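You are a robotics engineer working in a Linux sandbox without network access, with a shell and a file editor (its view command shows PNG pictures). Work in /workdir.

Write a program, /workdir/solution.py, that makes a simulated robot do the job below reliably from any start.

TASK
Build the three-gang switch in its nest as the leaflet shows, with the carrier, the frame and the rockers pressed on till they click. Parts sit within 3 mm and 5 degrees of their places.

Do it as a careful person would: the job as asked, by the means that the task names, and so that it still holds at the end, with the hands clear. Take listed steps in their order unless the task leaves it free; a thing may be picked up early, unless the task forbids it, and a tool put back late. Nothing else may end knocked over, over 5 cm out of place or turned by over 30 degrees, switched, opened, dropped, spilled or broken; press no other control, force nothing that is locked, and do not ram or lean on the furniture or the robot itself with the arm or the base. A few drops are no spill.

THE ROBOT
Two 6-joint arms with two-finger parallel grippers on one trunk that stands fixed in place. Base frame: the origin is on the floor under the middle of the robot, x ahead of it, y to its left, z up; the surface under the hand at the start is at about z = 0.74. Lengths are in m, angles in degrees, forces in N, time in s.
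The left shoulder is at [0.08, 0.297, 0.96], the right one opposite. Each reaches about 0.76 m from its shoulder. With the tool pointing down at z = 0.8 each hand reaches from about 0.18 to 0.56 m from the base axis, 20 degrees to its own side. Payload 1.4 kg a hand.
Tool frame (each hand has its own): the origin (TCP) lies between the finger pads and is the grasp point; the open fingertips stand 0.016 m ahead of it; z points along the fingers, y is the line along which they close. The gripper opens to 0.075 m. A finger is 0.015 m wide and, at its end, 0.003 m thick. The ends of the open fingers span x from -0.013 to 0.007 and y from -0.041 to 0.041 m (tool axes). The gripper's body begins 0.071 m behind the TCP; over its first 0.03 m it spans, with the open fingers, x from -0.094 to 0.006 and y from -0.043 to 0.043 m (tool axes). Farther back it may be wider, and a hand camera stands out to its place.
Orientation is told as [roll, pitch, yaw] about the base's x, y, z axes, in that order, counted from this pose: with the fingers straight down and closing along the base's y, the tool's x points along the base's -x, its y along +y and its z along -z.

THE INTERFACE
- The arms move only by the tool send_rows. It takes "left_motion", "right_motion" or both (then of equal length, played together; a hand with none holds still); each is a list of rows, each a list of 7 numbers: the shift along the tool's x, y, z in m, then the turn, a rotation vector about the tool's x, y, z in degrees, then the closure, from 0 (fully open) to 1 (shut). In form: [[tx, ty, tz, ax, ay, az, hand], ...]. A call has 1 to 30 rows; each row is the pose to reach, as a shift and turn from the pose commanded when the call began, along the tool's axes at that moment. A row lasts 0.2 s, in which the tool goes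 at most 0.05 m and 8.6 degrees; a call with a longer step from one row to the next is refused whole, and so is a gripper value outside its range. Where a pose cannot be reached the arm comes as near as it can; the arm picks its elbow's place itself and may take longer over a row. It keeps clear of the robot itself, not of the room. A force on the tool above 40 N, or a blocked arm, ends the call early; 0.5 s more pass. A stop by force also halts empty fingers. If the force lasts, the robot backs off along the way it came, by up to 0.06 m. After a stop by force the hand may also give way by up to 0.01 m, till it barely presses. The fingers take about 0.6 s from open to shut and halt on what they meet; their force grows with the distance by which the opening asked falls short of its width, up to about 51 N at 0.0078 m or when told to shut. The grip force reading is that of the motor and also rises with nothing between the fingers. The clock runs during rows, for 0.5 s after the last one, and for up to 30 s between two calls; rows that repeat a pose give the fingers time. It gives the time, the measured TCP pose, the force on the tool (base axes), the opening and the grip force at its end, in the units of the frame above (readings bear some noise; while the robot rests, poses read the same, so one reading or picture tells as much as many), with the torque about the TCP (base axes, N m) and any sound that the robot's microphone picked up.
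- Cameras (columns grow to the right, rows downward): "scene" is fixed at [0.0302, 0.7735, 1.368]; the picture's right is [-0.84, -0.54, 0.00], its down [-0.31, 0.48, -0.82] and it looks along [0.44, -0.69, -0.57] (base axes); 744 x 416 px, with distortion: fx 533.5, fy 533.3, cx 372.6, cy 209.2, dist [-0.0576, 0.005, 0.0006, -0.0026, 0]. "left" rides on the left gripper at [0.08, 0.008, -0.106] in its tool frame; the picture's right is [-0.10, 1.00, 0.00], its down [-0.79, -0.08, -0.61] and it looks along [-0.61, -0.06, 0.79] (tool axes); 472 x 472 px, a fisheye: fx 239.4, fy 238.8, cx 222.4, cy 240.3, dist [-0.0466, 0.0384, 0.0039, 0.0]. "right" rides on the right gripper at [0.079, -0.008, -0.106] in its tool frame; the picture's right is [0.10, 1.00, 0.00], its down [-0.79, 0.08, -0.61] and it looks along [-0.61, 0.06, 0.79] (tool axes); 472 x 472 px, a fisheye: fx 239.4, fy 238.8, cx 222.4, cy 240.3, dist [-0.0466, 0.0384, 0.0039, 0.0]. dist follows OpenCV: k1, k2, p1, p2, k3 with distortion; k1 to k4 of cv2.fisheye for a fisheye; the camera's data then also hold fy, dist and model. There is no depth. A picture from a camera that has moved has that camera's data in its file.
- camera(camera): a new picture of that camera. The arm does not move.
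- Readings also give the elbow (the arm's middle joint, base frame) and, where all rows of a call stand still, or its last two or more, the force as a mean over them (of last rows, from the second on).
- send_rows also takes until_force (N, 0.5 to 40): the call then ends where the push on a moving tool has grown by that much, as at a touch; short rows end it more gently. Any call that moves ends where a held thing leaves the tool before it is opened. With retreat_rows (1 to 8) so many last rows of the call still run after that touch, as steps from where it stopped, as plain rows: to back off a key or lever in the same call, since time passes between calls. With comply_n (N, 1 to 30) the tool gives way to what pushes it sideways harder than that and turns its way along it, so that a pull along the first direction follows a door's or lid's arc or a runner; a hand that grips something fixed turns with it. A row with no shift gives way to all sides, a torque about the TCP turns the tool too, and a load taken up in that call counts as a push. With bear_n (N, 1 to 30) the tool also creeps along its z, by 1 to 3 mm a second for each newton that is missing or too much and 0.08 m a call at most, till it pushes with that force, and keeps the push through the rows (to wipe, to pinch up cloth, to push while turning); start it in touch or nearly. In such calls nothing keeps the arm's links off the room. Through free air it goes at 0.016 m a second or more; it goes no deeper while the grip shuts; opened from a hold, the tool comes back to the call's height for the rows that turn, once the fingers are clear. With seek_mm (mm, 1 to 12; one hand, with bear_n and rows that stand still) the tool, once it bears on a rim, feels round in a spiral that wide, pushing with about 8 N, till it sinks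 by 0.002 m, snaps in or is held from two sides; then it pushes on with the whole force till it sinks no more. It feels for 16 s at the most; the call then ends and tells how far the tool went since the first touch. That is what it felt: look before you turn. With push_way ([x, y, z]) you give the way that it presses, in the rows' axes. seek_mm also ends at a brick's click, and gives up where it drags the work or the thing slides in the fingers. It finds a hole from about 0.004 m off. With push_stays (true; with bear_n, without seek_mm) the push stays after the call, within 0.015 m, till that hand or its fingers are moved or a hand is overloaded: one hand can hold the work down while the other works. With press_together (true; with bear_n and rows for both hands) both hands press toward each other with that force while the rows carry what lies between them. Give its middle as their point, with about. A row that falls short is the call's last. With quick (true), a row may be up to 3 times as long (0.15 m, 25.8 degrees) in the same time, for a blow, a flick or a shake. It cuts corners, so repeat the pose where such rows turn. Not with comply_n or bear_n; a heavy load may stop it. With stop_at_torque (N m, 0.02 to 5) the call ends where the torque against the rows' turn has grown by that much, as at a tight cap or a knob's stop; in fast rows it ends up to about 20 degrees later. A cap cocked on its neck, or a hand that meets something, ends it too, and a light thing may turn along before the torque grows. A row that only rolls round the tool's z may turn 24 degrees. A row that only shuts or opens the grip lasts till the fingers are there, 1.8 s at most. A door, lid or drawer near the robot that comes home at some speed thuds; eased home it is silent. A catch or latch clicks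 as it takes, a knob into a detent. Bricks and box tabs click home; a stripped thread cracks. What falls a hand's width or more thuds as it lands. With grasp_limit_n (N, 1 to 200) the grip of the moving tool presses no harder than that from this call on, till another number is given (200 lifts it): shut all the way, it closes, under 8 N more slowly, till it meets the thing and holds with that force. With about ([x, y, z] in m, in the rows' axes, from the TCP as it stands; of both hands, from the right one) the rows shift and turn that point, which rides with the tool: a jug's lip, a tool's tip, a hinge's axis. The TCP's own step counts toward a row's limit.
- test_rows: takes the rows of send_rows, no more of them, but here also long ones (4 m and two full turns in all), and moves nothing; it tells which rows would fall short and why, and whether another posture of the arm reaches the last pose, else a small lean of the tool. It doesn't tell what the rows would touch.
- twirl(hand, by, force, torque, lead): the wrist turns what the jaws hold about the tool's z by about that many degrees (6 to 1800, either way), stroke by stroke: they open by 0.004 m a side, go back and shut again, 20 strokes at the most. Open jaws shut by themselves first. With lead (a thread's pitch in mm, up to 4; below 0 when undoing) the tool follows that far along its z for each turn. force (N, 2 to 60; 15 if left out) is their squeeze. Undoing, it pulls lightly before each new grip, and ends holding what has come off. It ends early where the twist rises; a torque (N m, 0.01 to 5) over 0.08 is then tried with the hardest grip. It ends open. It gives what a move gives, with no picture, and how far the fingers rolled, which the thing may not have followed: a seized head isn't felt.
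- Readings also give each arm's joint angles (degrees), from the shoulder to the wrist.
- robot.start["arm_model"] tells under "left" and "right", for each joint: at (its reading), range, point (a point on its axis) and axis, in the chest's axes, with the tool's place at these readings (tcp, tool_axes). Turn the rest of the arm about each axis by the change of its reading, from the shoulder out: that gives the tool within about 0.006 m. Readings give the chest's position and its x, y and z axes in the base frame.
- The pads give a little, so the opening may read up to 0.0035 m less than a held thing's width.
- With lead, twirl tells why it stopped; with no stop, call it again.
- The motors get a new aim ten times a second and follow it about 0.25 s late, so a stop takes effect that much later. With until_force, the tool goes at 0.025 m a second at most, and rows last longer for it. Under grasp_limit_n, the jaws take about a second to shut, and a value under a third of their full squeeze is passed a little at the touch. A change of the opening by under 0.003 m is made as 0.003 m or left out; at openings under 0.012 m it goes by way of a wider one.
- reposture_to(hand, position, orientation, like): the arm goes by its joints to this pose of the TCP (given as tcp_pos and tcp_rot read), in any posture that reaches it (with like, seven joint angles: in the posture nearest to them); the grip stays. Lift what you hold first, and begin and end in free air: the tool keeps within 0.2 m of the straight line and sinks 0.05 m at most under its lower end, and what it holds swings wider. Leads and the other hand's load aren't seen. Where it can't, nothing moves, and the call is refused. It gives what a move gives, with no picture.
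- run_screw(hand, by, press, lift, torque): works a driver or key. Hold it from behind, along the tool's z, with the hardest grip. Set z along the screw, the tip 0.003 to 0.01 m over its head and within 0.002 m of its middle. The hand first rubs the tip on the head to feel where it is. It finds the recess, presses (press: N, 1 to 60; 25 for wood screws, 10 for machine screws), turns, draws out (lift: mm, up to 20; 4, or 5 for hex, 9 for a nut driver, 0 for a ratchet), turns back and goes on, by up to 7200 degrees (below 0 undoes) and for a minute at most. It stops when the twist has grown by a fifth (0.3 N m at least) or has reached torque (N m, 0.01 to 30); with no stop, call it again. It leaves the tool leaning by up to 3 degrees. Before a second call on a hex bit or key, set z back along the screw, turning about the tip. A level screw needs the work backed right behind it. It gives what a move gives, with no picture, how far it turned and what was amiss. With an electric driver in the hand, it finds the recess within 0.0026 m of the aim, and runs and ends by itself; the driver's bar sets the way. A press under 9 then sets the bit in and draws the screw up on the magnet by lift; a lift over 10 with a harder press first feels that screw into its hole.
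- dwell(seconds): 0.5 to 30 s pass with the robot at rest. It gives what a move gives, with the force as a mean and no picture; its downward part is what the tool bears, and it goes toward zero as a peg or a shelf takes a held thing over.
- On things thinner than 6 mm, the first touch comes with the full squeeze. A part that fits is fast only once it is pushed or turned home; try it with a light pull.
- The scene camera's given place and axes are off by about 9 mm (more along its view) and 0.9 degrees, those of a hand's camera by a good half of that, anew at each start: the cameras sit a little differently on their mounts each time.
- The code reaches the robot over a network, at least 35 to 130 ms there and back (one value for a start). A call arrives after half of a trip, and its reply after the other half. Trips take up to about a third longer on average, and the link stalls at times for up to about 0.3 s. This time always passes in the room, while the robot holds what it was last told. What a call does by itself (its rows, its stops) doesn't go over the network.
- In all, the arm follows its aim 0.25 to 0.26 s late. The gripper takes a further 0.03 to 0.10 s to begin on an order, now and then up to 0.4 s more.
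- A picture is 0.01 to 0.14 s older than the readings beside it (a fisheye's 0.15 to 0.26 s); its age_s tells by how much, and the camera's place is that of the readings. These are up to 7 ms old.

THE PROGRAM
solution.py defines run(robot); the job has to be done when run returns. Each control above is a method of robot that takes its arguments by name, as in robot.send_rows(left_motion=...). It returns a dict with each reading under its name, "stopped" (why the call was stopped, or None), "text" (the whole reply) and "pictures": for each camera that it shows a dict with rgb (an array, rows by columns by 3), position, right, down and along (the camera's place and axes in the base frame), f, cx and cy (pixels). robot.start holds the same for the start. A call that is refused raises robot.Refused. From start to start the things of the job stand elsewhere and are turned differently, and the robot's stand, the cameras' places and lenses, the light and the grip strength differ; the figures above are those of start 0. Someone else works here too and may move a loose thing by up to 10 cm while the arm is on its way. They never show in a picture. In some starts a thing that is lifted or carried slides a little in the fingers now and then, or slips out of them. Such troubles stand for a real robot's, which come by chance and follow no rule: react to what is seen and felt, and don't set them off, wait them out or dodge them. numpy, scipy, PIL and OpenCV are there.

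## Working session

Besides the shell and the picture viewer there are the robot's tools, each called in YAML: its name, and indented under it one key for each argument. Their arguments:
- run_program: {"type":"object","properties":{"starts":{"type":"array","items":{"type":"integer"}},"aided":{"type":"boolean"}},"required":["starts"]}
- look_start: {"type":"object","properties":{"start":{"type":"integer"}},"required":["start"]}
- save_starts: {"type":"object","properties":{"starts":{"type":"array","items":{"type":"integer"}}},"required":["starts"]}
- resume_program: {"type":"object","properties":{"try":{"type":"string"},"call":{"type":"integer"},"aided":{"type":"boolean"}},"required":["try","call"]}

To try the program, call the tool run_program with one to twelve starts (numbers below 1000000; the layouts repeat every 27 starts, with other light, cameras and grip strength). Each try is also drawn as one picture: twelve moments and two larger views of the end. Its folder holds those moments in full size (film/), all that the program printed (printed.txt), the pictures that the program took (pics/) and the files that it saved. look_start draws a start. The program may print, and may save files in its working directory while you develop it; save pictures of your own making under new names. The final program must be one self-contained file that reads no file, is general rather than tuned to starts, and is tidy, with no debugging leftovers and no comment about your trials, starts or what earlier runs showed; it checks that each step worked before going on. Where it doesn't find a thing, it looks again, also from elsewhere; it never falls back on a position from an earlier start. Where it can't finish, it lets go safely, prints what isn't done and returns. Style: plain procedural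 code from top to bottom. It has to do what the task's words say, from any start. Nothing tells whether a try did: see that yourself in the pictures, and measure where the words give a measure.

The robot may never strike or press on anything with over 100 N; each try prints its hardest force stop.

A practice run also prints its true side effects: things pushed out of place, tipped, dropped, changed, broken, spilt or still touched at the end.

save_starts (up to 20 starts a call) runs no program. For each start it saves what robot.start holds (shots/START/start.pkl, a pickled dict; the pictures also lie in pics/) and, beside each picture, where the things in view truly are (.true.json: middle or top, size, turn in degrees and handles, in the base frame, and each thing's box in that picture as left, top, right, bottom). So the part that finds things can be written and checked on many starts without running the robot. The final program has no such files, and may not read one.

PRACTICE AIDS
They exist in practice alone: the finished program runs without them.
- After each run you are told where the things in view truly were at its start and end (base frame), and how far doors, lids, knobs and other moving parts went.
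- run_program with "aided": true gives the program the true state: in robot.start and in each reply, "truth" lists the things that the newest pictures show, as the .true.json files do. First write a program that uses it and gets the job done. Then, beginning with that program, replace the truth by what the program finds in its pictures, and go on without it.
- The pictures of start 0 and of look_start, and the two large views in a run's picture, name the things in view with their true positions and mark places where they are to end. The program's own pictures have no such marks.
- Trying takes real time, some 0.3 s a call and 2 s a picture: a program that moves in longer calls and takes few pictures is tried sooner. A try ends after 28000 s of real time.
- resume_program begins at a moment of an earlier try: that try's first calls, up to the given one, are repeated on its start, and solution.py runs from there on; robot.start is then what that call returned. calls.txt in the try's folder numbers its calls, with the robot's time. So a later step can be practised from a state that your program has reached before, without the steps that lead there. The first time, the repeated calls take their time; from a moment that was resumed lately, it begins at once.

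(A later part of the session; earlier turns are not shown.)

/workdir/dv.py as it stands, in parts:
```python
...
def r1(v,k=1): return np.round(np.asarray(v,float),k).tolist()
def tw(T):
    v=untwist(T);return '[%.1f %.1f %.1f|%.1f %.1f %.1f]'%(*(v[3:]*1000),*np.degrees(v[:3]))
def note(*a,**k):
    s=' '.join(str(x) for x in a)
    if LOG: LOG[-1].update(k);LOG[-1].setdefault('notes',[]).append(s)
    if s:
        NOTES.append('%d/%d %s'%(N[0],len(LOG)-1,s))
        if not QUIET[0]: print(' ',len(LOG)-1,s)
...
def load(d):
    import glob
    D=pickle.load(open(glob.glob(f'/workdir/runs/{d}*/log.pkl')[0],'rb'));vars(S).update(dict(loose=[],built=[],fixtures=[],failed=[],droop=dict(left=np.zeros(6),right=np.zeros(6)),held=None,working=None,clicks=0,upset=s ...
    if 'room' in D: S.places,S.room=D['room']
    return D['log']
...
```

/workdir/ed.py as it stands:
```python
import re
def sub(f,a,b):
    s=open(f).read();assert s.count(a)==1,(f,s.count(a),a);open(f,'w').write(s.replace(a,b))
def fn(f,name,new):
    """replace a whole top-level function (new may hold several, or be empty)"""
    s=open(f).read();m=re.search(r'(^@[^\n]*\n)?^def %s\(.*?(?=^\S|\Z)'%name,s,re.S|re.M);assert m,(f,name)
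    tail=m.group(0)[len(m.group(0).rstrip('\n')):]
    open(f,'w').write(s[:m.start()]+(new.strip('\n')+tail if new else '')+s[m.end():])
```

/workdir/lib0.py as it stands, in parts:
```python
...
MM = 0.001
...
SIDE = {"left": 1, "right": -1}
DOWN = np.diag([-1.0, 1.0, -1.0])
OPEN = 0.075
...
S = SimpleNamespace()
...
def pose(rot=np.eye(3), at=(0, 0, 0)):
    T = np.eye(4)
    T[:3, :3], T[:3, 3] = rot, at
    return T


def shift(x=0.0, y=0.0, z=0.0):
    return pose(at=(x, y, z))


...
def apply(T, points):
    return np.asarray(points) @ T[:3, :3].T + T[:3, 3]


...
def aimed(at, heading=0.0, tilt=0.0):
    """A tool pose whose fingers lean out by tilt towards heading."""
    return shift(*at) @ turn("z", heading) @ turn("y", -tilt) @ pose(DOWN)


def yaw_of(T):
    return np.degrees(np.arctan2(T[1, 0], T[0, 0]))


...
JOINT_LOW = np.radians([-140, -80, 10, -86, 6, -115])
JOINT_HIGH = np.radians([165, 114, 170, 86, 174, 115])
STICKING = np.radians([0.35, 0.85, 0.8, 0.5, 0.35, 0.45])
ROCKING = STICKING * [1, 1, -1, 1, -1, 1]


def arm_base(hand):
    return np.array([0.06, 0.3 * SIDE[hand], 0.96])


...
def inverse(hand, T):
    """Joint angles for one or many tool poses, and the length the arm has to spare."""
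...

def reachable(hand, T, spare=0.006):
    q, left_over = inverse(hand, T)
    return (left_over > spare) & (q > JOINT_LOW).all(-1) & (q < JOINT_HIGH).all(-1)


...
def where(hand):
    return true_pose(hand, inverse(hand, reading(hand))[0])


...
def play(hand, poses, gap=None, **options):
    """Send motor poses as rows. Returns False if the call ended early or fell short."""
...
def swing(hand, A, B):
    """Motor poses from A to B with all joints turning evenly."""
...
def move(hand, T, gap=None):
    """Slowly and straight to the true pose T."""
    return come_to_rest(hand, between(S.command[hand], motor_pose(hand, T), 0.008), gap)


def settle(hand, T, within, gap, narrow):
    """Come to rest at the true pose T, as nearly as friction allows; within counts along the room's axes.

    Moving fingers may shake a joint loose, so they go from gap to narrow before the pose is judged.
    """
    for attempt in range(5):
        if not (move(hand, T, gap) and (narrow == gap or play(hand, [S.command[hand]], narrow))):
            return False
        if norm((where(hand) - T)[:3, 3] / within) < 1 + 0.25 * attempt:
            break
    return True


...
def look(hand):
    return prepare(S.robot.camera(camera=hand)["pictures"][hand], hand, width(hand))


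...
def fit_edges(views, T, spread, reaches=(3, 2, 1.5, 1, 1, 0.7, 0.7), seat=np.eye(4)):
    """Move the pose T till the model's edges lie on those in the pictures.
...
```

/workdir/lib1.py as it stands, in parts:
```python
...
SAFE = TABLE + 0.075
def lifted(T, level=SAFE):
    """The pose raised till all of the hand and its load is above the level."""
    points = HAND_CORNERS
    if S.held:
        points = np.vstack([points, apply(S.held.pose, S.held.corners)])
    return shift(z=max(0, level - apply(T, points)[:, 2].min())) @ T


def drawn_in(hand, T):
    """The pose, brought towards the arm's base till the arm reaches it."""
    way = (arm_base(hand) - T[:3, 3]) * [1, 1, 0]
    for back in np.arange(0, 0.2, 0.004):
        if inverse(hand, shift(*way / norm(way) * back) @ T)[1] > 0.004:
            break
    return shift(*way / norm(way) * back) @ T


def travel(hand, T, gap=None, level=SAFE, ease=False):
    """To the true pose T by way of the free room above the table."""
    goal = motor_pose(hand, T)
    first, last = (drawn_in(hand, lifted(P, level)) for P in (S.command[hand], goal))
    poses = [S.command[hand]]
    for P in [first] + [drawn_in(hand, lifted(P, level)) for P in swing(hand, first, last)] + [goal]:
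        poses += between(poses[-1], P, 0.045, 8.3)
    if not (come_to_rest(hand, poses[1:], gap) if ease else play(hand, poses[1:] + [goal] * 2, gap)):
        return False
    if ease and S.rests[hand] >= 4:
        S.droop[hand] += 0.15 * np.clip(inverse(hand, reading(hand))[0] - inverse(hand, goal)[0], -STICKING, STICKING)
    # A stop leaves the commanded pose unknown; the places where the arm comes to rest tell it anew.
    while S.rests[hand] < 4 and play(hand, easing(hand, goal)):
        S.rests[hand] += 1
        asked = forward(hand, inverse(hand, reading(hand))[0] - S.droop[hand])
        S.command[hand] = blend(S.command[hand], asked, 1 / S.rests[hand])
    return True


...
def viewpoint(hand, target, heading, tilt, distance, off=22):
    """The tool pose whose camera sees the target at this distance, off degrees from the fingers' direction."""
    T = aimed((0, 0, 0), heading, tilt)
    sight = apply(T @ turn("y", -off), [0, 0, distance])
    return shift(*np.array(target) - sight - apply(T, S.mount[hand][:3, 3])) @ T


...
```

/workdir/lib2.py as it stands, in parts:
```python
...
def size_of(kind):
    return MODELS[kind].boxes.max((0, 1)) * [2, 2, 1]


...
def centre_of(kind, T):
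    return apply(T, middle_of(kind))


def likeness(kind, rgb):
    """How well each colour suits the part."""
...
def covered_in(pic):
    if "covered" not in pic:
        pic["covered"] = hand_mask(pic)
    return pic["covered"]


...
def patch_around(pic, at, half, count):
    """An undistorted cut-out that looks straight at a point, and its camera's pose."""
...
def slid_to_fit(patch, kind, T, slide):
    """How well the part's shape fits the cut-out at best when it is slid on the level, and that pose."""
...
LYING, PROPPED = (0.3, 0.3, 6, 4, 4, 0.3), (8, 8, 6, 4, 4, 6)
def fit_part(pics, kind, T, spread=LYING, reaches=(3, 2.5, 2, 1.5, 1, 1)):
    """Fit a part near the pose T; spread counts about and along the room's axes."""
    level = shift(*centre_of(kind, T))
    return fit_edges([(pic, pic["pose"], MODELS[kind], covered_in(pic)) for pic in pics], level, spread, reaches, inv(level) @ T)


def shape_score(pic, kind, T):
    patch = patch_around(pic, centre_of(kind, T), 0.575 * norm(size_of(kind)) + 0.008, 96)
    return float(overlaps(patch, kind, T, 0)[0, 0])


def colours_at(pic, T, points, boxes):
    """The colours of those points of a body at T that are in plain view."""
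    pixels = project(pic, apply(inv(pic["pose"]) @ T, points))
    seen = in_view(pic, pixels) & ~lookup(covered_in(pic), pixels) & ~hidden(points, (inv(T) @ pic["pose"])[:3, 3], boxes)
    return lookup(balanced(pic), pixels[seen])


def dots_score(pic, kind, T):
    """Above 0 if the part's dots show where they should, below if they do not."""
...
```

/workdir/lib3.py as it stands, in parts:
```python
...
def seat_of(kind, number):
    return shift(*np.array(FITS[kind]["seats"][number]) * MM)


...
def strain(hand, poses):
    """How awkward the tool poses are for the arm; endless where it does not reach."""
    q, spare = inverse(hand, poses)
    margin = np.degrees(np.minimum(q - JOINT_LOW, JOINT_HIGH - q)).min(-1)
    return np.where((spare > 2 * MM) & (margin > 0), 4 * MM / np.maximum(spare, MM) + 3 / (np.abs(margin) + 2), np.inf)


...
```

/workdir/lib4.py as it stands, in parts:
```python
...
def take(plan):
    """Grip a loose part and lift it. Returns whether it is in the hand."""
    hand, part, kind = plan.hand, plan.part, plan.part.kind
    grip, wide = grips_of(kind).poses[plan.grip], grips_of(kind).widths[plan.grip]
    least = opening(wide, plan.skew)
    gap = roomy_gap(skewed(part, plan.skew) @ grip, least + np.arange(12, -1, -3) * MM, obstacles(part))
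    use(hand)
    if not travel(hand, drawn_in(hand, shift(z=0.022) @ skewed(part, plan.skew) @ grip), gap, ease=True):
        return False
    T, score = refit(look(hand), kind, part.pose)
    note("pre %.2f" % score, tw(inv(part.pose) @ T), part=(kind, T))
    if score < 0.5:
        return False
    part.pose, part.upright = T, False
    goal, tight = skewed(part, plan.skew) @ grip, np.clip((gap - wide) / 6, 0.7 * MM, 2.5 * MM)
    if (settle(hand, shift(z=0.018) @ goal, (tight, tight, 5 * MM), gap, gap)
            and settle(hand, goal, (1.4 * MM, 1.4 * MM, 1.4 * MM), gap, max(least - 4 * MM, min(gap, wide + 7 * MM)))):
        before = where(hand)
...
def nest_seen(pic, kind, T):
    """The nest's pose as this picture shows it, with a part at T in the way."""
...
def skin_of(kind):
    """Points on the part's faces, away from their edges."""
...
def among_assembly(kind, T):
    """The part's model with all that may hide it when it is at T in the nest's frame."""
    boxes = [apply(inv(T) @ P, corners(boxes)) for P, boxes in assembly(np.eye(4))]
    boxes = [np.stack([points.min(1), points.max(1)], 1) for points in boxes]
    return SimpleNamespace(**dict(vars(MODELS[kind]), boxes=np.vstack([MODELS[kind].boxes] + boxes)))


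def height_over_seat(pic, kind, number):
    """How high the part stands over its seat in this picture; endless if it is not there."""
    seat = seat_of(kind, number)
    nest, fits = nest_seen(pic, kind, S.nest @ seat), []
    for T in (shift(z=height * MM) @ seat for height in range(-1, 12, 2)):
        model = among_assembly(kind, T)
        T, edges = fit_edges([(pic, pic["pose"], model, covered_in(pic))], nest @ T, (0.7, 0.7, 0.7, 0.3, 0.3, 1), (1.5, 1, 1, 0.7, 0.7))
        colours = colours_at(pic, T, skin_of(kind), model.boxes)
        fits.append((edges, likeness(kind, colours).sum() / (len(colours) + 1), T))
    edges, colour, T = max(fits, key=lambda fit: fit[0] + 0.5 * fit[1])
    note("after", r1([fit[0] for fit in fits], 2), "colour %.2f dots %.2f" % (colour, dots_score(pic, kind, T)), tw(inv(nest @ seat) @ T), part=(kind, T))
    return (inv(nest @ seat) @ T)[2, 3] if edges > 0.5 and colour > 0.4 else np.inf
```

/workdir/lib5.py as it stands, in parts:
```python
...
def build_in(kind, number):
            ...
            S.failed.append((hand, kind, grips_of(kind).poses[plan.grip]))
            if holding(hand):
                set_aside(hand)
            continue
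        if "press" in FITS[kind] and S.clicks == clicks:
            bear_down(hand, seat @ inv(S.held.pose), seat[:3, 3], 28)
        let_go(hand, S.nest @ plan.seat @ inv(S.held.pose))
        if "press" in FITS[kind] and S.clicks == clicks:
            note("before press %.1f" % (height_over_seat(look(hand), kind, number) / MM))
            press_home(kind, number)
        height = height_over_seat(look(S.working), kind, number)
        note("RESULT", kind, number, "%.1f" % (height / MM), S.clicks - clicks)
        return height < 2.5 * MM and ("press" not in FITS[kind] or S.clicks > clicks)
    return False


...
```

```bash
cd /workdir
cat > e1.py <<'E'
from ed import *
fn('lib0.py','reachable','''
def body_room(T):
    """For one or many tool poses, how far the hand stays from the beam that carries the arms."""
    places = HAND_BALLS[:, :3] @ T[..., :3, :3].swapaxes(-1, -2) + T[..., None, :3, 3]
    outside = np.abs(places) - BEAM
    return (norm(np.maximum(outside, 0), axis=-1) - HAND_BALLS[:, 3]).min(-1)


def reachable(hand, T, spare=0.006):
    q, left_over = inverse(hand, T)
    return (left_over > spare) & (q > JOINT_LOW).all(-1) & (q < JOINT_HIGH).all(-1) & (body_room(T) > 2 * spare)
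''')
sub('lib0.py','ROCKING = STICKING * [1, 1, -1, 1, -1, 1]\n','''ROCKING = STICKING * [1, 1, -1, 1, -1, 1]
BEAM = np.array([0.151, 0.362, 0.86])
HAND_BALLS = np.array([(x, side * y, z, radius) for side in (-1, 1) for x, y, z, radius in
                       ((-5, 33, -22, 39), (76, 7, -137, 34), (-76, 56, -68, 25))]) * MM
''')
sub('lib0.py','''    for attempt in range(5):
        if not (move(hand, T, gap) and (narrow == gap or play(hand, [S.command[hand]], narrow))):
            return False
        if norm((where(hand) - T)[:3, 3] / within) < 1 + 0.25 * attempt:
            break
''','''    lead = np.zeros(3)
    for attempt in range(5):
        if not (move(hand, shift(*lead) @ T, gap) and (narrow == gap or play(hand, [S.command[hand]], narrow))):
            return False
        off = (where(hand) - T)[:3, 3]
        if norm(off / within) < 1 + 0.25 * attempt:
            break
        lead -= off / (attempt + 3)
''')
fn('lib1.py','drawn_in','''
def drawn_in(hand, T):
    """The pose, brought towards the arm's base till the arm reaches it, and kept off the robot's body."""
    way = (arm_base(hand) - T[:3, 3]) * [1, 1, 0]
    for back in np.arange(0, 0.2, 0.004):
        if inverse(hand, shift(*way / norm(way) * back) @ T)[1] > 0.004:
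            break
    return shift(*way / norm(way) * back) @ T


def kept_off(T):
    """The pose, moved ahead till the hand is well clear of the robot's body."""
    for ahead in np.arange(0, 0.15, 0.005):
        if body_room(shift(x=ahead) @ T) > 0.02:
            break
    return shift(x=ahead) @ T
''')
sub('lib1.py','reaches it, and kept off the robot\'s body."""','reaches it."""')
sub('lib1.py','''    for P in [first] + [drawn_in(hand, lifted(P, level)) for P in swing(hand, first, last)] + [goal]:''',
'''    for P in [first] + [drawn_in(hand, kept_off(lifted(P, level))) for P in swing(hand, first, last)] + [last, goal]:''')
sub('lib3.py','''    return np.where((spare > 2 * MM) & (margin > 0), 4 * MM / np.maximum(spare, MM) + 3 / (np.abs(margin) + 2), np.inf)''',
'''    room = body_room(poses)
    cost = 4 * MM / np.maximum(spare, MM) + 3 / (np.abs(margin) + 2) + 4 * np.maximum(0, 1 - room / 0.018)
    return np.where((spare > 2 * MM) & (margin > 0) & (room > -5 * MM), cost, np.inf)''')
fn('lib2.py','refit','''
def refit(pic, kind, T, spread=LYING, height_doubt=0.0):
    """A part's pose in a picture, from one that is some millimetres off, and a score from 0 to 1 for the fit.

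    height_doubt tells how far the camera's height may be off, in shares of the doubt about the part's place.
    """
    centre, radius = centre_of(kind, T), norm(size_of(kind)) / 2
    patch, slide = patch_around(pic, centre, 1.15 * radius + 0.008, 96), int(48 * 0.008 / (1.15 * radius + 0.008))
    T = slid_to_fit(patch, kind, T, slide)[1]
    sight, doubts = centre_of(kind, T) - pic["pose"][:3, 3], np.array([1, 1, height_doubt + 1e-6]) ** 2
    T = shift(*-sight * ((centre_of(kind, T) - centre) / doubts @ sight) / (sight / doubts @ sight)) @ T
    T, edges = fit_part([pic], kind, T, spread, (3, 2.5, 2, 1.5, 1, 1) if spread is LYING else (8, 8, 6, 6, 4, 4, 3, 3, 2, 1.5, 1, 1))
    return T, (shape_score(pic, kind, T) + edges) / 2 + 0.15 * dots_score(pic, kind, T)
''')
sub('lib4.py','refit(look(hand), kind, part.pose)','refit(look(hand), kind, part.pose, height_doubt=0.5)')
fn('lib4.py','height_over_seat','''
def nest_view(hand, at, heading, kind, T):
    """A close picture of a point of the nest, with its pose taken from the nest's own edges."""
    for tilt in range(20, 50, 3):
        goal = lifted(viewpoint(hand, apply(S.nest, at), heading * SIDE[hand], tilt, 0.16, 16), SAFE - 0.012)
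        if reachable(hand, goal):
            break
    travel(hand, drawn_in(hand, goal), OPEN)
    return registered(look(hand), kind, T)


def registered(pic, kind, T):
    """The picture with its pose taken from the nest's edges, with a part at T in the nest's frame in the way."""
    return dict(pic, pose=S.nest @ inv(nest_seen(pic, kind, S.nest @ T)) @ pic["pose"])


def height_in(pics, kind, seat):
    """How high the part stands over its seat in these pictures; endless if it is not there."""
    fits = []
    for T in (shift(z=height * MM) @ seat for height in range(-1, 12, 2)):
        model = among_assembly(kind, T)
        T, edges = fit_edges([(pic, pic["pose"], model, covered_in(pic)) for pic in pics], S.nest @ T,
                             (0.7, 0.7, 0.7, 0.3, 0.3, 1), (1.5, 1, 1, 0.7, 0.7))
        colours = np.vstack([colours_at(pic, T, skin_of(kind), model.boxes) for pic in pics])
        fits.append((edges, likeness(kind, colours).sum() / (len(colours) + 1), T))
    edges, colour, T = max(fits, key=lambda fit: fit[0] + 0.5 * fit[1])
    note("after", r1([fit[0] for fit in fits], 2), "colour", r1([fit[1] for fit in fits], 2), tw(inv(S.nest @ seat) @ T))
    return (inv(S.nest @ seat) @ T)[2, 3] if edges > 0.45 and colour > 0.33 else np.inf


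def height_over_seat(kind, number):
    """Look at the seat from two or three sides to tell how high the part stands over it."""
    seat = seat_of(kind, number)
    pics = [registered(look(S.working), kind, seat)]
    first = -80 if abs(yaw_of(where(S.working) @ pose(DOWN))) < 45 else 0
    for heading in (first, -40):
        pics.append(nest_view(S.working, centre_of(kind, seat), heading, kind, seat))
        height = height_in(pics, kind, seat)
        if height < 2 * MM:
            break
    return height
''')
sub('lib5.py','''            note("before press %.1f" % (height_over_seat(look(hand), kind, number) / MM))
''','''            note("before press %.1f" % (height_over_seat(kind, number) / MM))
''')
sub('lib5.py','height_over_seat(look(S.working), kind, number)','height_over_seat(kind, number)')
E
python e1.py; python -c "import lib5"; cp full_dev.py solution.py
python - <<'E'
import sys;sys.path.insert(0,'/workdir')
from lib4 import *
import pickle
D=[d for d in pickle.load(open('/workdir/runs/034_start83/body.pkl','rb')) if 'in reach' in d[2] or ('body' in d[2] and 'no clear' in d[2])]
bad=np.array(['body' in r for h,T,r in D]);m=body_room(np.array([d[1] for d in D]));print(np.sort(m[bad])[-8:].round(3),np.sort(m[~bad])[:8].round(3))
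print(yaw_of(aimed((0,0,0),-80,30)@pose(DOWN)))
E
```

```text
[0.    0.    0.002 0.003 0.006 0.006 0.008 0.011] [-0.012 -0.011 -0.009 -0.008 -0.007 -0.005 -0.002 -0.002]
-80.0
```

run_program:
  starts: [83,84,85,86]
  aided: true

```text
start 83: the program ran to its end; ended at 584 s after 223 calls; force stops 0; side effects: none; picture: runs/035_start83/film.png
truly, at the start (base frame, m): common bar middle [0.553, 0.157, 0.749], turned 162.0 degrees; neon lamp block middle [0.632, 0.235, 0.749], turned -19.0 degrees; screw terminal middle [0.539, -0.143, 0.749], turned -109.0 degrees; seesaw contact middle [0.691, -0.13, 0.749], turned 8.0 degrees; plunger toggle middle [0.616, 0.081, 0.753], turned 13.0 degrees; screw terminal middle [0.635, -0.045, 0.749], turned -168.0 degrees; seesaw contact middle [0.471, 0.194, 0.749], turned -98.0 degrees; plunger toggle middle [0.345, -0.078, 0.753], turned 72.0 degrees; screw terminal middle [0.581, -0.017, 0.749], turned -54.0 degrees; seesaw contact middle [0.384, 0.107, 0.749], turned 65.0 degrees; plunger toggle middle [0.633, 0.148, 0.753], turned 171.0 degrees; toggle carrier middle [0.552, 0.412, 0.749], turned -38.0 degrees; gold frame middle [0.367, -0.237, 0.744], turned -68.0 degrees; white rocker middle [0.634, -0.317, 0.746], turned 27.0 degrees; white rocker middle [0.384, 0.055, 0.746], turned -161.0 degrees; white rocker middle [0.436, -0.121, 0.746], turned -179.0 degrees
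truly, at the end (base frame, m): common bar middle [0.536, 0.03, 0.763], turned 90.0 degrees; neon lamp block middle [0.632, 0.235, 0.749], turned -19.0 degrees; screw terminal middle [0.539, -0.143, 0.749], turned -109.0 degrees; seesaw contact middle [0.675, -0.139, 0.749], turned 12.0 degrees; plunger toggle middle [0.616, 0.081, 0.753], turned 13.0 degrees; screw terminal middle [0.635, -0.045, 0.749], turned -168.0 degrees; seesaw contact middle [0.471, 0.194, 0.749], turned -98.0 degrees; plunger toggle middle [0.345, -0.078, 0.753], turned 72.0 degrees; screw terminal middle [0.581, -0.017, 0.749], turned -54.0 degrees; seesaw contact middle [0.384, 0.107, 0.749], turned 65.0 degrees; plunger toggle middle [0.633, 0.148, 0.753], turned 171.0 degrees; toggle carrier middle [0.552, 0.412, 0.749], turned -38.0 degrees; gold frame middle [0.367, -0.237, 0.744], turned -68.0 degrees; white rocker middle [0.634, -0.317, 0.746], turned 27.0 degrees; white rocker middle [0.384, 0.055, 0.746], turned -161.0 degrees; white rocker middle [0.436, -0.121, 0.746], turned -179.0 degrees
Not built in: contact 1, contact 2, contact 3, terminal 1, terminal 2, terminal 3, lamp 1, carrier 1, toggle 1, toggle 2, toggle 3, frame 1, rocker 1, rocker 2, rocker 3

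start 84: the program ran to its end; ended at 328 s after 150 calls; force stops 0; side effects: none; picture: runs/035_start84/film.png
truly, at the start (base frame, m): common bar middle [0.637, 0.178, 0.749], turned 55.0 degrees; neon lamp block middle [0.401, 0.364, 0.749], turned -104.0 degrees; screw terminal middle [0.701, 0.189, 0.749], turned -71.0 degrees; seesaw contact middle [0.28, 0.157, 0.749], turned -72.0 degrees; plunger toggle middle [0.402, 0.053, 0.753], turned -6.0 degrees; screw terminal middle [0.588, 0.18, 0.749], turned -103.0 degrees; seesaw contact middle [0.29, 0.272, 0.749], turned 16.0 degrees; plunger toggle middle [0.398, 0.174, 0.753], turned -80.0 degrees; screw terminal middle [0.646, 0.113, 0.749], turned -33.0 degrees; seesaw contact middle [0.507, 0.266, 0.749], turned 78.0 degrees; plunger toggle middle [0.552, -0.019, 0.753], turned -6.0 degrees; toggle carrier middle [0.674, 0.531, 0.749], turned -62.0 degrees; gold frame middle [0.545, -0.348, 0.751], turned 162.0 degrees; white rocker middle [0.697, -0.122, 0.746], turned 105.0 degrees; white rocker middle [0.335, -0.108, 0.746], turned -124.0 degrees; white rocker middle [0.511, -0.364, 0.746], turned -160.0 degrees
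truly, at the end (base frame, m): common bar middle [0.536, 0.13, 0.763], turned -90.0 degrees; neon lamp block middle [0.401, 0.364, 0.749], turned -104.0 degrees; screw terminal middle [0.701, 0.189, 0.749], turned -71.0 degrees; seesaw contact middle [0.28, 0.157, 0.749], turned -72.0 degrees; plunger toggle middle [0.402, 0.053, 0.753], turned -6.0 degrees; screw terminal middle [0.588, 0.18, 0.749], turned -103.0 degrees; seesaw contact middle [0.29, 0.272, 0.749], turned 16.0 degrees; plunger toggle middle [0.398, 0.174, 0.753], turned -80.0 degrees; screw terminal middle [0.646, 0.113, 0.749], turned -33.0 degrees; seesaw contact middle [0.517, 0.16, 0.763], turned 90.0 degrees; plunger toggle middle [0.552, -0.019, 0.753], turned -6.0 degrees; toggle carrier middle [0.674, 0.531, 0.749], turned -62.0 degrees; gold frame middle [0.545, -0.348, 0.751], turned 162.0 degrees; white rocker middle [0.697, -0.122, 0.746], turned 105.0 degrees; white rocker middle [0.335, -0.108, 0.746], turned -124.0 degrees; white rocker middle [0.511, -0.364, 0.746], turned -160.0 degrees
Not built in: contact 1, contact 2, contact 3, terminal 1, terminal 2, terminal 3, lamp 1, carrier 1, toggle 1, toggle 2, toggle 3, frame 1, rocker 1, rocker 2, rocker 3

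start 85: the program ran to its end; ended at 1126 s after 474 calls; force stops 0; side effects: none; picture: runs/035_start85/film.png
truly, at the start (base frame, m): common bar middle [0.449, 0.249, 0.749], turned 148.0 degrees; neon lamp block middle [0.636, 0.212, 0.749], turned 53.0 degrees; screw terminal middle [0.51, -0.217, 0.749], turned 179.0 degrees; seesaw contact middle [0.684, 0.173, 0.749], turned -12.0 degrees; plunger toggle middle [0.685, -0.286, 0.753], turned -141.0 degrees; screw terminal middle [0.339, 0.274, 0.749], turned 77.0 degrees; seesaw contact middle [0.453, 0.192, 0.749], turned 129.0 degrees; plunger toggle middle [0.701, -0.24, 0.753], turned 26.0 degrees; screw terminal middle [0.685, 0.209, 0.749], turned -57.0 degrees; seesaw contact middle [0.406, 0.128, 0.749], turned 93.0 degrees; plunger toggle middle [0.446, -0.129, 0.753], turned -16.0 degrees; toggle carrier middle [0.553, 0.289, 0.749], turned 69.0 degrees; gold frame middle [0.293, -0.22, 0.744], turned 39.0 degrees; white rocker middle [0.375, 0.054, 0.746], turned 119.0 degrees; white rocker middle [0.584, 0.159, 0.746], turned 61.0 degrees; white rocker middle [0.324, -0.02, 0.746], turned 35.0 degrees
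truly, at the end (base frame, m): common bar middle [0.535, 0.03, 0.763], turned 90.0 degrees; neon lamp block middle [0.517, -0.014, 0.763], turned -90.0 degrees; screw terminal middle [0.5, 0.0, 0.763], turned 90.0 degrees; seesaw contact middle [0.517, 0.06, 0.763], turned 90.0 degrees; plunger toggle middle [0.685, -0.286, 0.753], turned -141.0 degrees; screw terminal middle [0.5, 0.06, 0.763], turned 90.0 degrees; seesaw contact middle [0.518, 0.0, 0.763], turned 90.0 degrees; plunger toggle middle [0.701, -0.24, 0.753], turned 26.0 degrees; screw terminal middle [0.5, 0.031, 0.763], turned -90.0 degrees; seesaw contact middle [0.517, 0.03, 0.763], turned 90.0 degrees; plunger toggle middle [0.446, -0.129, 0.753], turned -16.0 degrees; toggle carrier middle [0.553, 0.289, 0.749], turned 69.0 degrees; gold frame middle [0.293, -0.22, 0.744], turned 39.0 degrees; white rocker middle [0.375, 0.054, 0.746], turned 119.0 degrees; white rocker middle [0.584, 0.159, 0.746], turned 61.0 degrees; white rocker middle [0.324, -0.02, 0.746], turned 35.0 degrees
Not built in: lamp 1, carrier 1, toggle 1, toggle 2, toggle 3, frame 1, rocker 1, rocker 2, rocker 3

start 86: the program ran to its end; ended at 356 s after 166 calls; force stops 0; side effects: none; picture: runs/035_start86/film.png
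truly, at the start (base frame, m): common bar middle [0.626, 0.14, 0.749], turned -74.0 degrees; neon lamp block middle [0.416, 0.201, 0.749], turned -175.0 degrees; screw terminal middle [0.702, 0.143, 0.749], turned 141.0 degrees; seesaw contact middle [0.527, 0.245, 0.749], turned 101.0 degrees; plunger toggle middle [0.607, -0.371, 0.753], turned 168.0 degrees; screw terminal middle [0.648, 0.229, 0.749], turned -110.0 degrees; seesaw contact middle [0.49, 0.324, 0.749], turned -153.0 degrees; plunger toggle middle [0.709, -0.172, 0.753], turned 140.0 degrees; screw terminal middle [0.483, 0.53, 0.749], turned 138.0 degrees; seesaw contact middle [0.353, 0.303, 0.749], turned 84.0 degrees; plunger toggle middle [0.679, 0.002, 0.753], turned 76.0 degrees; toggle carrier middle [0.616, 0.386, 0.749], turned -138.0 degrees; gold frame middle [0.357, -0.08, 0.751], turned -81.0 degrees; white rocker middle [0.623, 0.058, 0.746], turned 1.0 degrees; white rocker middle [0.322, 0.104, 0.746], turned 69.0 degrees; white rocker middle [0.377, -0.069, 0.746], turned 151.0 degrees
truly, at the end (base frame, m): common bar middle [0.536, 0.08, 0.763], turned -90.0 degrees; neon lamp block middle [0.416, 0.201, 0.749], turned -175.0 degrees; screw terminal middle [0.702, 0.143, 0.749], turned 141.0 degrees; seesaw contact middle [0.518, 0.109, 0.763], turned 90.0 degrees; plunger toggle middle [0.607, -0.371, 0.753], turned 168.0 degrees; screw terminal middle [0.648, 0.229, 0.749], turned -110.0 degrees; seesaw contact middle [0.518, 0.049, 0.763], turned -90.0 degrees; plunger toggle middle [0.709, -0.172, 0.753], turned 140.0 degrees; screw terminal middle [0.483, 0.53, 0.749], turned 138.0 degrees; seesaw contact middle [0.353, 0.303, 0.749], turned 84.0 degrees; plunger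 toggle middle [0.679, 0.002, 0.753], turned 76.0 degrees; toggle carrier middle [0.616, 0.386, 0.749], turned -138.0 degrees; gold frame middle [0.357, -0.08, 0.751], turned -81.0 degrees; white rocker middle [0.623, 0.058, 0.746], turned 1.0 degrees; white rocker middle [0.322, 0.104, 0.746], turned 69.0 degrees; white rocker middle [0.377, -0.069, 0.746], turned 151.0 degrees
Not built in: contact 2, contact 3, terminal 1, terminal 2, terminal 3, lamp 1, carrier 1, toggle 1, toggle 2, toggle 3, frame 1, rocker 1, rocker 2, rocker 3
```

```bash
cd /workdir; for s in 84 85 86; do echo "=== $s"; grep  "after\|RESULT" runs/035_start$s/notes.txt | cut -c1-200 | tail -22; done; echo; grep -v "offer\|nest 0" runs/035_start83/notes.txt | cut -c1-170 | sed -n 14,45p
```

```text
=== 84
125/47 after [0.76, 0.76, 0.59, 0.56, 0.51, 0.48, 0.44] colour [0.57, 0.56, 0.51, 0.47, 0.43, 0.42, 0.4] [0.3 -0.0 -0.3|0.2 -0.1 0.0]
125/47 RESULT bar 0 -0.3 0
146/54 after [0.6, 0.69, 0.67, 0.62, 0.51, 0.53, 0.46] colour [0.26, 0.32, 0.28, 0.31, 0.28, 0.25, 0.27] [0.1 -0.5 0.8|0.6 0.2 0.2]
148/55 after [0.56, 0.67, 0.67, 0.59, 0.47, 0.51, 0.39] colour [0.25, 0.32, 0.28, 0.31, 0.28, 0.24, 0.26] [0.1 -0.5 0.8|0.7 0.3 0.0]
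148/55 RESULT contact 0 inf 0
=== 85
117/47 after [0.74, 0.74, 0.55, 0.44, 0.43, 0.4, 0.31] colour [0.59, 0.58, 0.51, 0.46, 0.42, 0.4, 0.38] [0.1 -0.4 0.2|1.0 -0.1 -0.0]
117/47 RESULT bar 0 0.2 0
199/70 after [0.7, 0.71, 0.67, 0.63, 0.49, 0.52, 0.4] colour [0.58, 0.47, 0.43, 0.44, 0.34, 0.3, 0.29] [-0.1 0.1 0.3|-0.1 0.1 0.1]
199/70 RESULT contact 0 0.3 0
222/77 after [0.65, 0.67, 0.62, 0.59, 0.47, 0.52, 0.45] colour [0.53, 0.44, 0.42, 0.43, 0.35, 0.34, 0.33] [-0.1 -0.5 0.5|0.8 -0.0 0.2]
222/77 RESULT contact 2 0.5 0
330/112 after [0.6, 0.66, 0.64, 0.5, 0.49, 0.54, 0.42] colour [0.41, 0.45, 0.39, 0.41, 0.32, 0.3, 0.28] [-0.1 -0.2 0.6|0.4 -0.3 -0.3]
330/112 RESULT contact 1 0.6 0
359/122 after [0.83, 0.83, 0.78, 0.5, 0.51, 0.52, 0.46] colour [0.65, 0.65, 0.56, 0.54, 0.5, 0.5, 0.5] [-0.1 0.3 0.3|-0.3 -0.3 0.2]
359/122 RESULT terminal 0 0.3 0
400/137 after [0.85, 0.85, 0.79, 0.54, 0.52, 0.5, 0.47] colour [0.62, 0.62, 0.55, 0.53, 0.48, 0.5, 0.44] [0.2 0.1 0.2|0.0 0.4 0.0]
400/137 RESULT terminal 2 0.2 0
445/150 after [0.87, 0.87, 0.79, 0.54, 0.56, 0.51, 0.46] colour [0.65, 0.66, 0.57, 0.54, 0.48, 0.52, 0.51] [-0.3 -0.0 0.3|0.2 -0.5 0.0]
445/150 RESULT terminal 1 0.3 0
470/157 after [0.85, 0.85, 0.78, 0.42, 0.46, 0.37, 0.38] colour [0.11, 0.11, 0.1, 0.06, 0.06, 0.05, 0.05] [-0.0 -0.0 0.4|-0.0 -0.1 0.1]
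472/158 after [0.81, 0.81, 0.75, 0.33, 0.35, 0.32, 0.36] colour [0.1, 0.1, 0.09, 0.06, 0.05, 0.06, 0.05] [-0.0 -0.1 0.3|0.0 -0.1 0.0]
472/158 RESULT lamp 0 inf 0
=== 86
111/42 after [0.72, 0.72, 0.53, 0.49, 0.41, 0.43, 0.4] colour [0.57, 0.56, 0.52, 0.47, 0.41, 0.42, 0.38] [-0.3 -0.4 -0.0|0.9 -0.2 -0.1]
111/42 RESULT bar 0 -0.0 0
132/49 after [0.64, 0.66, 0.64, 0.59, 0.49, 0.48, 0.4] colour [0.4, 0.35, 0.3, 0.33, 0.3, 0.27, 0.27] [-0.1 -0.2 0.6|0.3 0.1 0.2]
132/49 RESULT contact 0 0.6 0
162/58 after [0.6, 0.65, 0.65, 0.54, 0.51, 0.5, 0.43] colour [0.22, 0.3, 0.27, 0.31, 0.26, 0.23, 0.26] [0.1 -0.1 1.3|0.2 0.2 0.3]
164/59 after [0.55, 0.65, 0.65, 0.55, 0.48, 0.49, 0.39] colour [0.22, 0.31, 0.28, 0.3, 0.26, 0.24, 0.24] [0.2 -0.1 1.2|0.3 0.3 0.1]
164/59 RESULT contact 2 inf 0

106/42 RESULT bar 0 0.4 0
== done bar0 call 106 t 205
109/43 close contact 0.78 [0.677, -0.141] up 1.0 [0.006, 0.005, 0.0]
109/43 PLAN contact 0 5.4 r sk0 way 0 tilt 39 tip [2.7, 0.0, 12.0] -> [0.3, 0.02] 135 up 1.0
111/44 pre 0.65 [-0.6 -0.1 -0.5|0.0 0.1 0.2]
116/44 REPLY stopped in row 1 (right hand): the held thing left the tool; the commanded pose is now the measured one
125/46 rests [0.77, 0.46, 0.49, 0.46]
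125/46 close contact 0.73 [0.682, -0.136] up 1.0 [-0.003, -0.001, 0.001]
125/46 PLAN contact 0 6.9 r sk0 way 0 tilt 39 tip [2.7, 0.0, 12.0] -> [0.3, 0.02] 135 up 1.0
127/47 pre 0.66 [-2.6 -0.9 -1.3|0.0 0.1 -0.7]
134/47 REPLY stopped in row 1 (right hand): the held thing left the tool; the commanded pose is now the measured one
143/49 rests [0.81, 0.44, 0.49, 0.53]
143/49 close contact 0.77 [0.677, -0.138] up 1.0 [0.0, -0.002, 0.001]
143/49 PLAN contact 0 5.2 r sk0 way 180 tilt 39 tip [-2.7, 0.0, 12.0] -> [0.4, -0.04] -120 up 1.0
145/50 pre 0.63 [2.2 0.5 -0.7|0.0 -0.1 0.7]
152/50 REPLY stopped in row 1 (right hand): the held thing left the tool; the commanded pose is now the measured one
153/50 REPLY stopped in row 1 (right hand): the held thing left the tool; the commanded pose is now the measured one
161/52 rests [0.76, 0.43, 0.47, 0.48]
161/52 close contact 0.72 [0.675, -0.141] up 1.0 [0.005, 0.0, 0.001]
161/52 PLAN contact 0 6.8 r sk0 way 180 tilt 39 tip [-2.7, 0.0, 12.0] -> [0.4, -0.04] -120 up 1.0
163/53 pre 0.59 [3.4 0.7 -1.0|0.0 -0.2 -0.2]
167/53 REPLY stopped in row 1 (right hand): the held thing left the tool; the commanded pose is now the measured one
176/55 rests [0.77, 0.46, 0.44, 0.52]
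176/55 close contact 0.73 [0.677, -0.143] up 1.0 [-0.003, -0.001, 0.001]
176/55 PLAN contact 0 7.5 r sk0 way 180 tilt 57 tip [-5.3, 0.0, 16.5] -> [0.38, 0.18] -135 up 1.0
178/56 pre 0.36 [-5.2 -7.6 -2.4|-0.0 -0.2 -10.6]
182/58 rests [0.79, 0.48, 0.45, 0.53]
182/58 close contact 0.75 [0.673, -0.143] up 1.0 [-0.002, -0.002, -0.0]
182/58 PLAN contact 0 7.0 r sk0 way 0 tilt 57 tip [8.0, 0.0, 16.5] -> [0.3, 0.0] 120 up 1.0
184/59 pre 0.38 [-9.9 1.0 -1.0|-0.0 -0.1 0.3]
188/61 rests [0.8, 0.47, 0.47, 0.52]
188/61 close contact 0.76 [0.671, -0.145] up 1.0 [-0.001, 0.001, -0.0]
```

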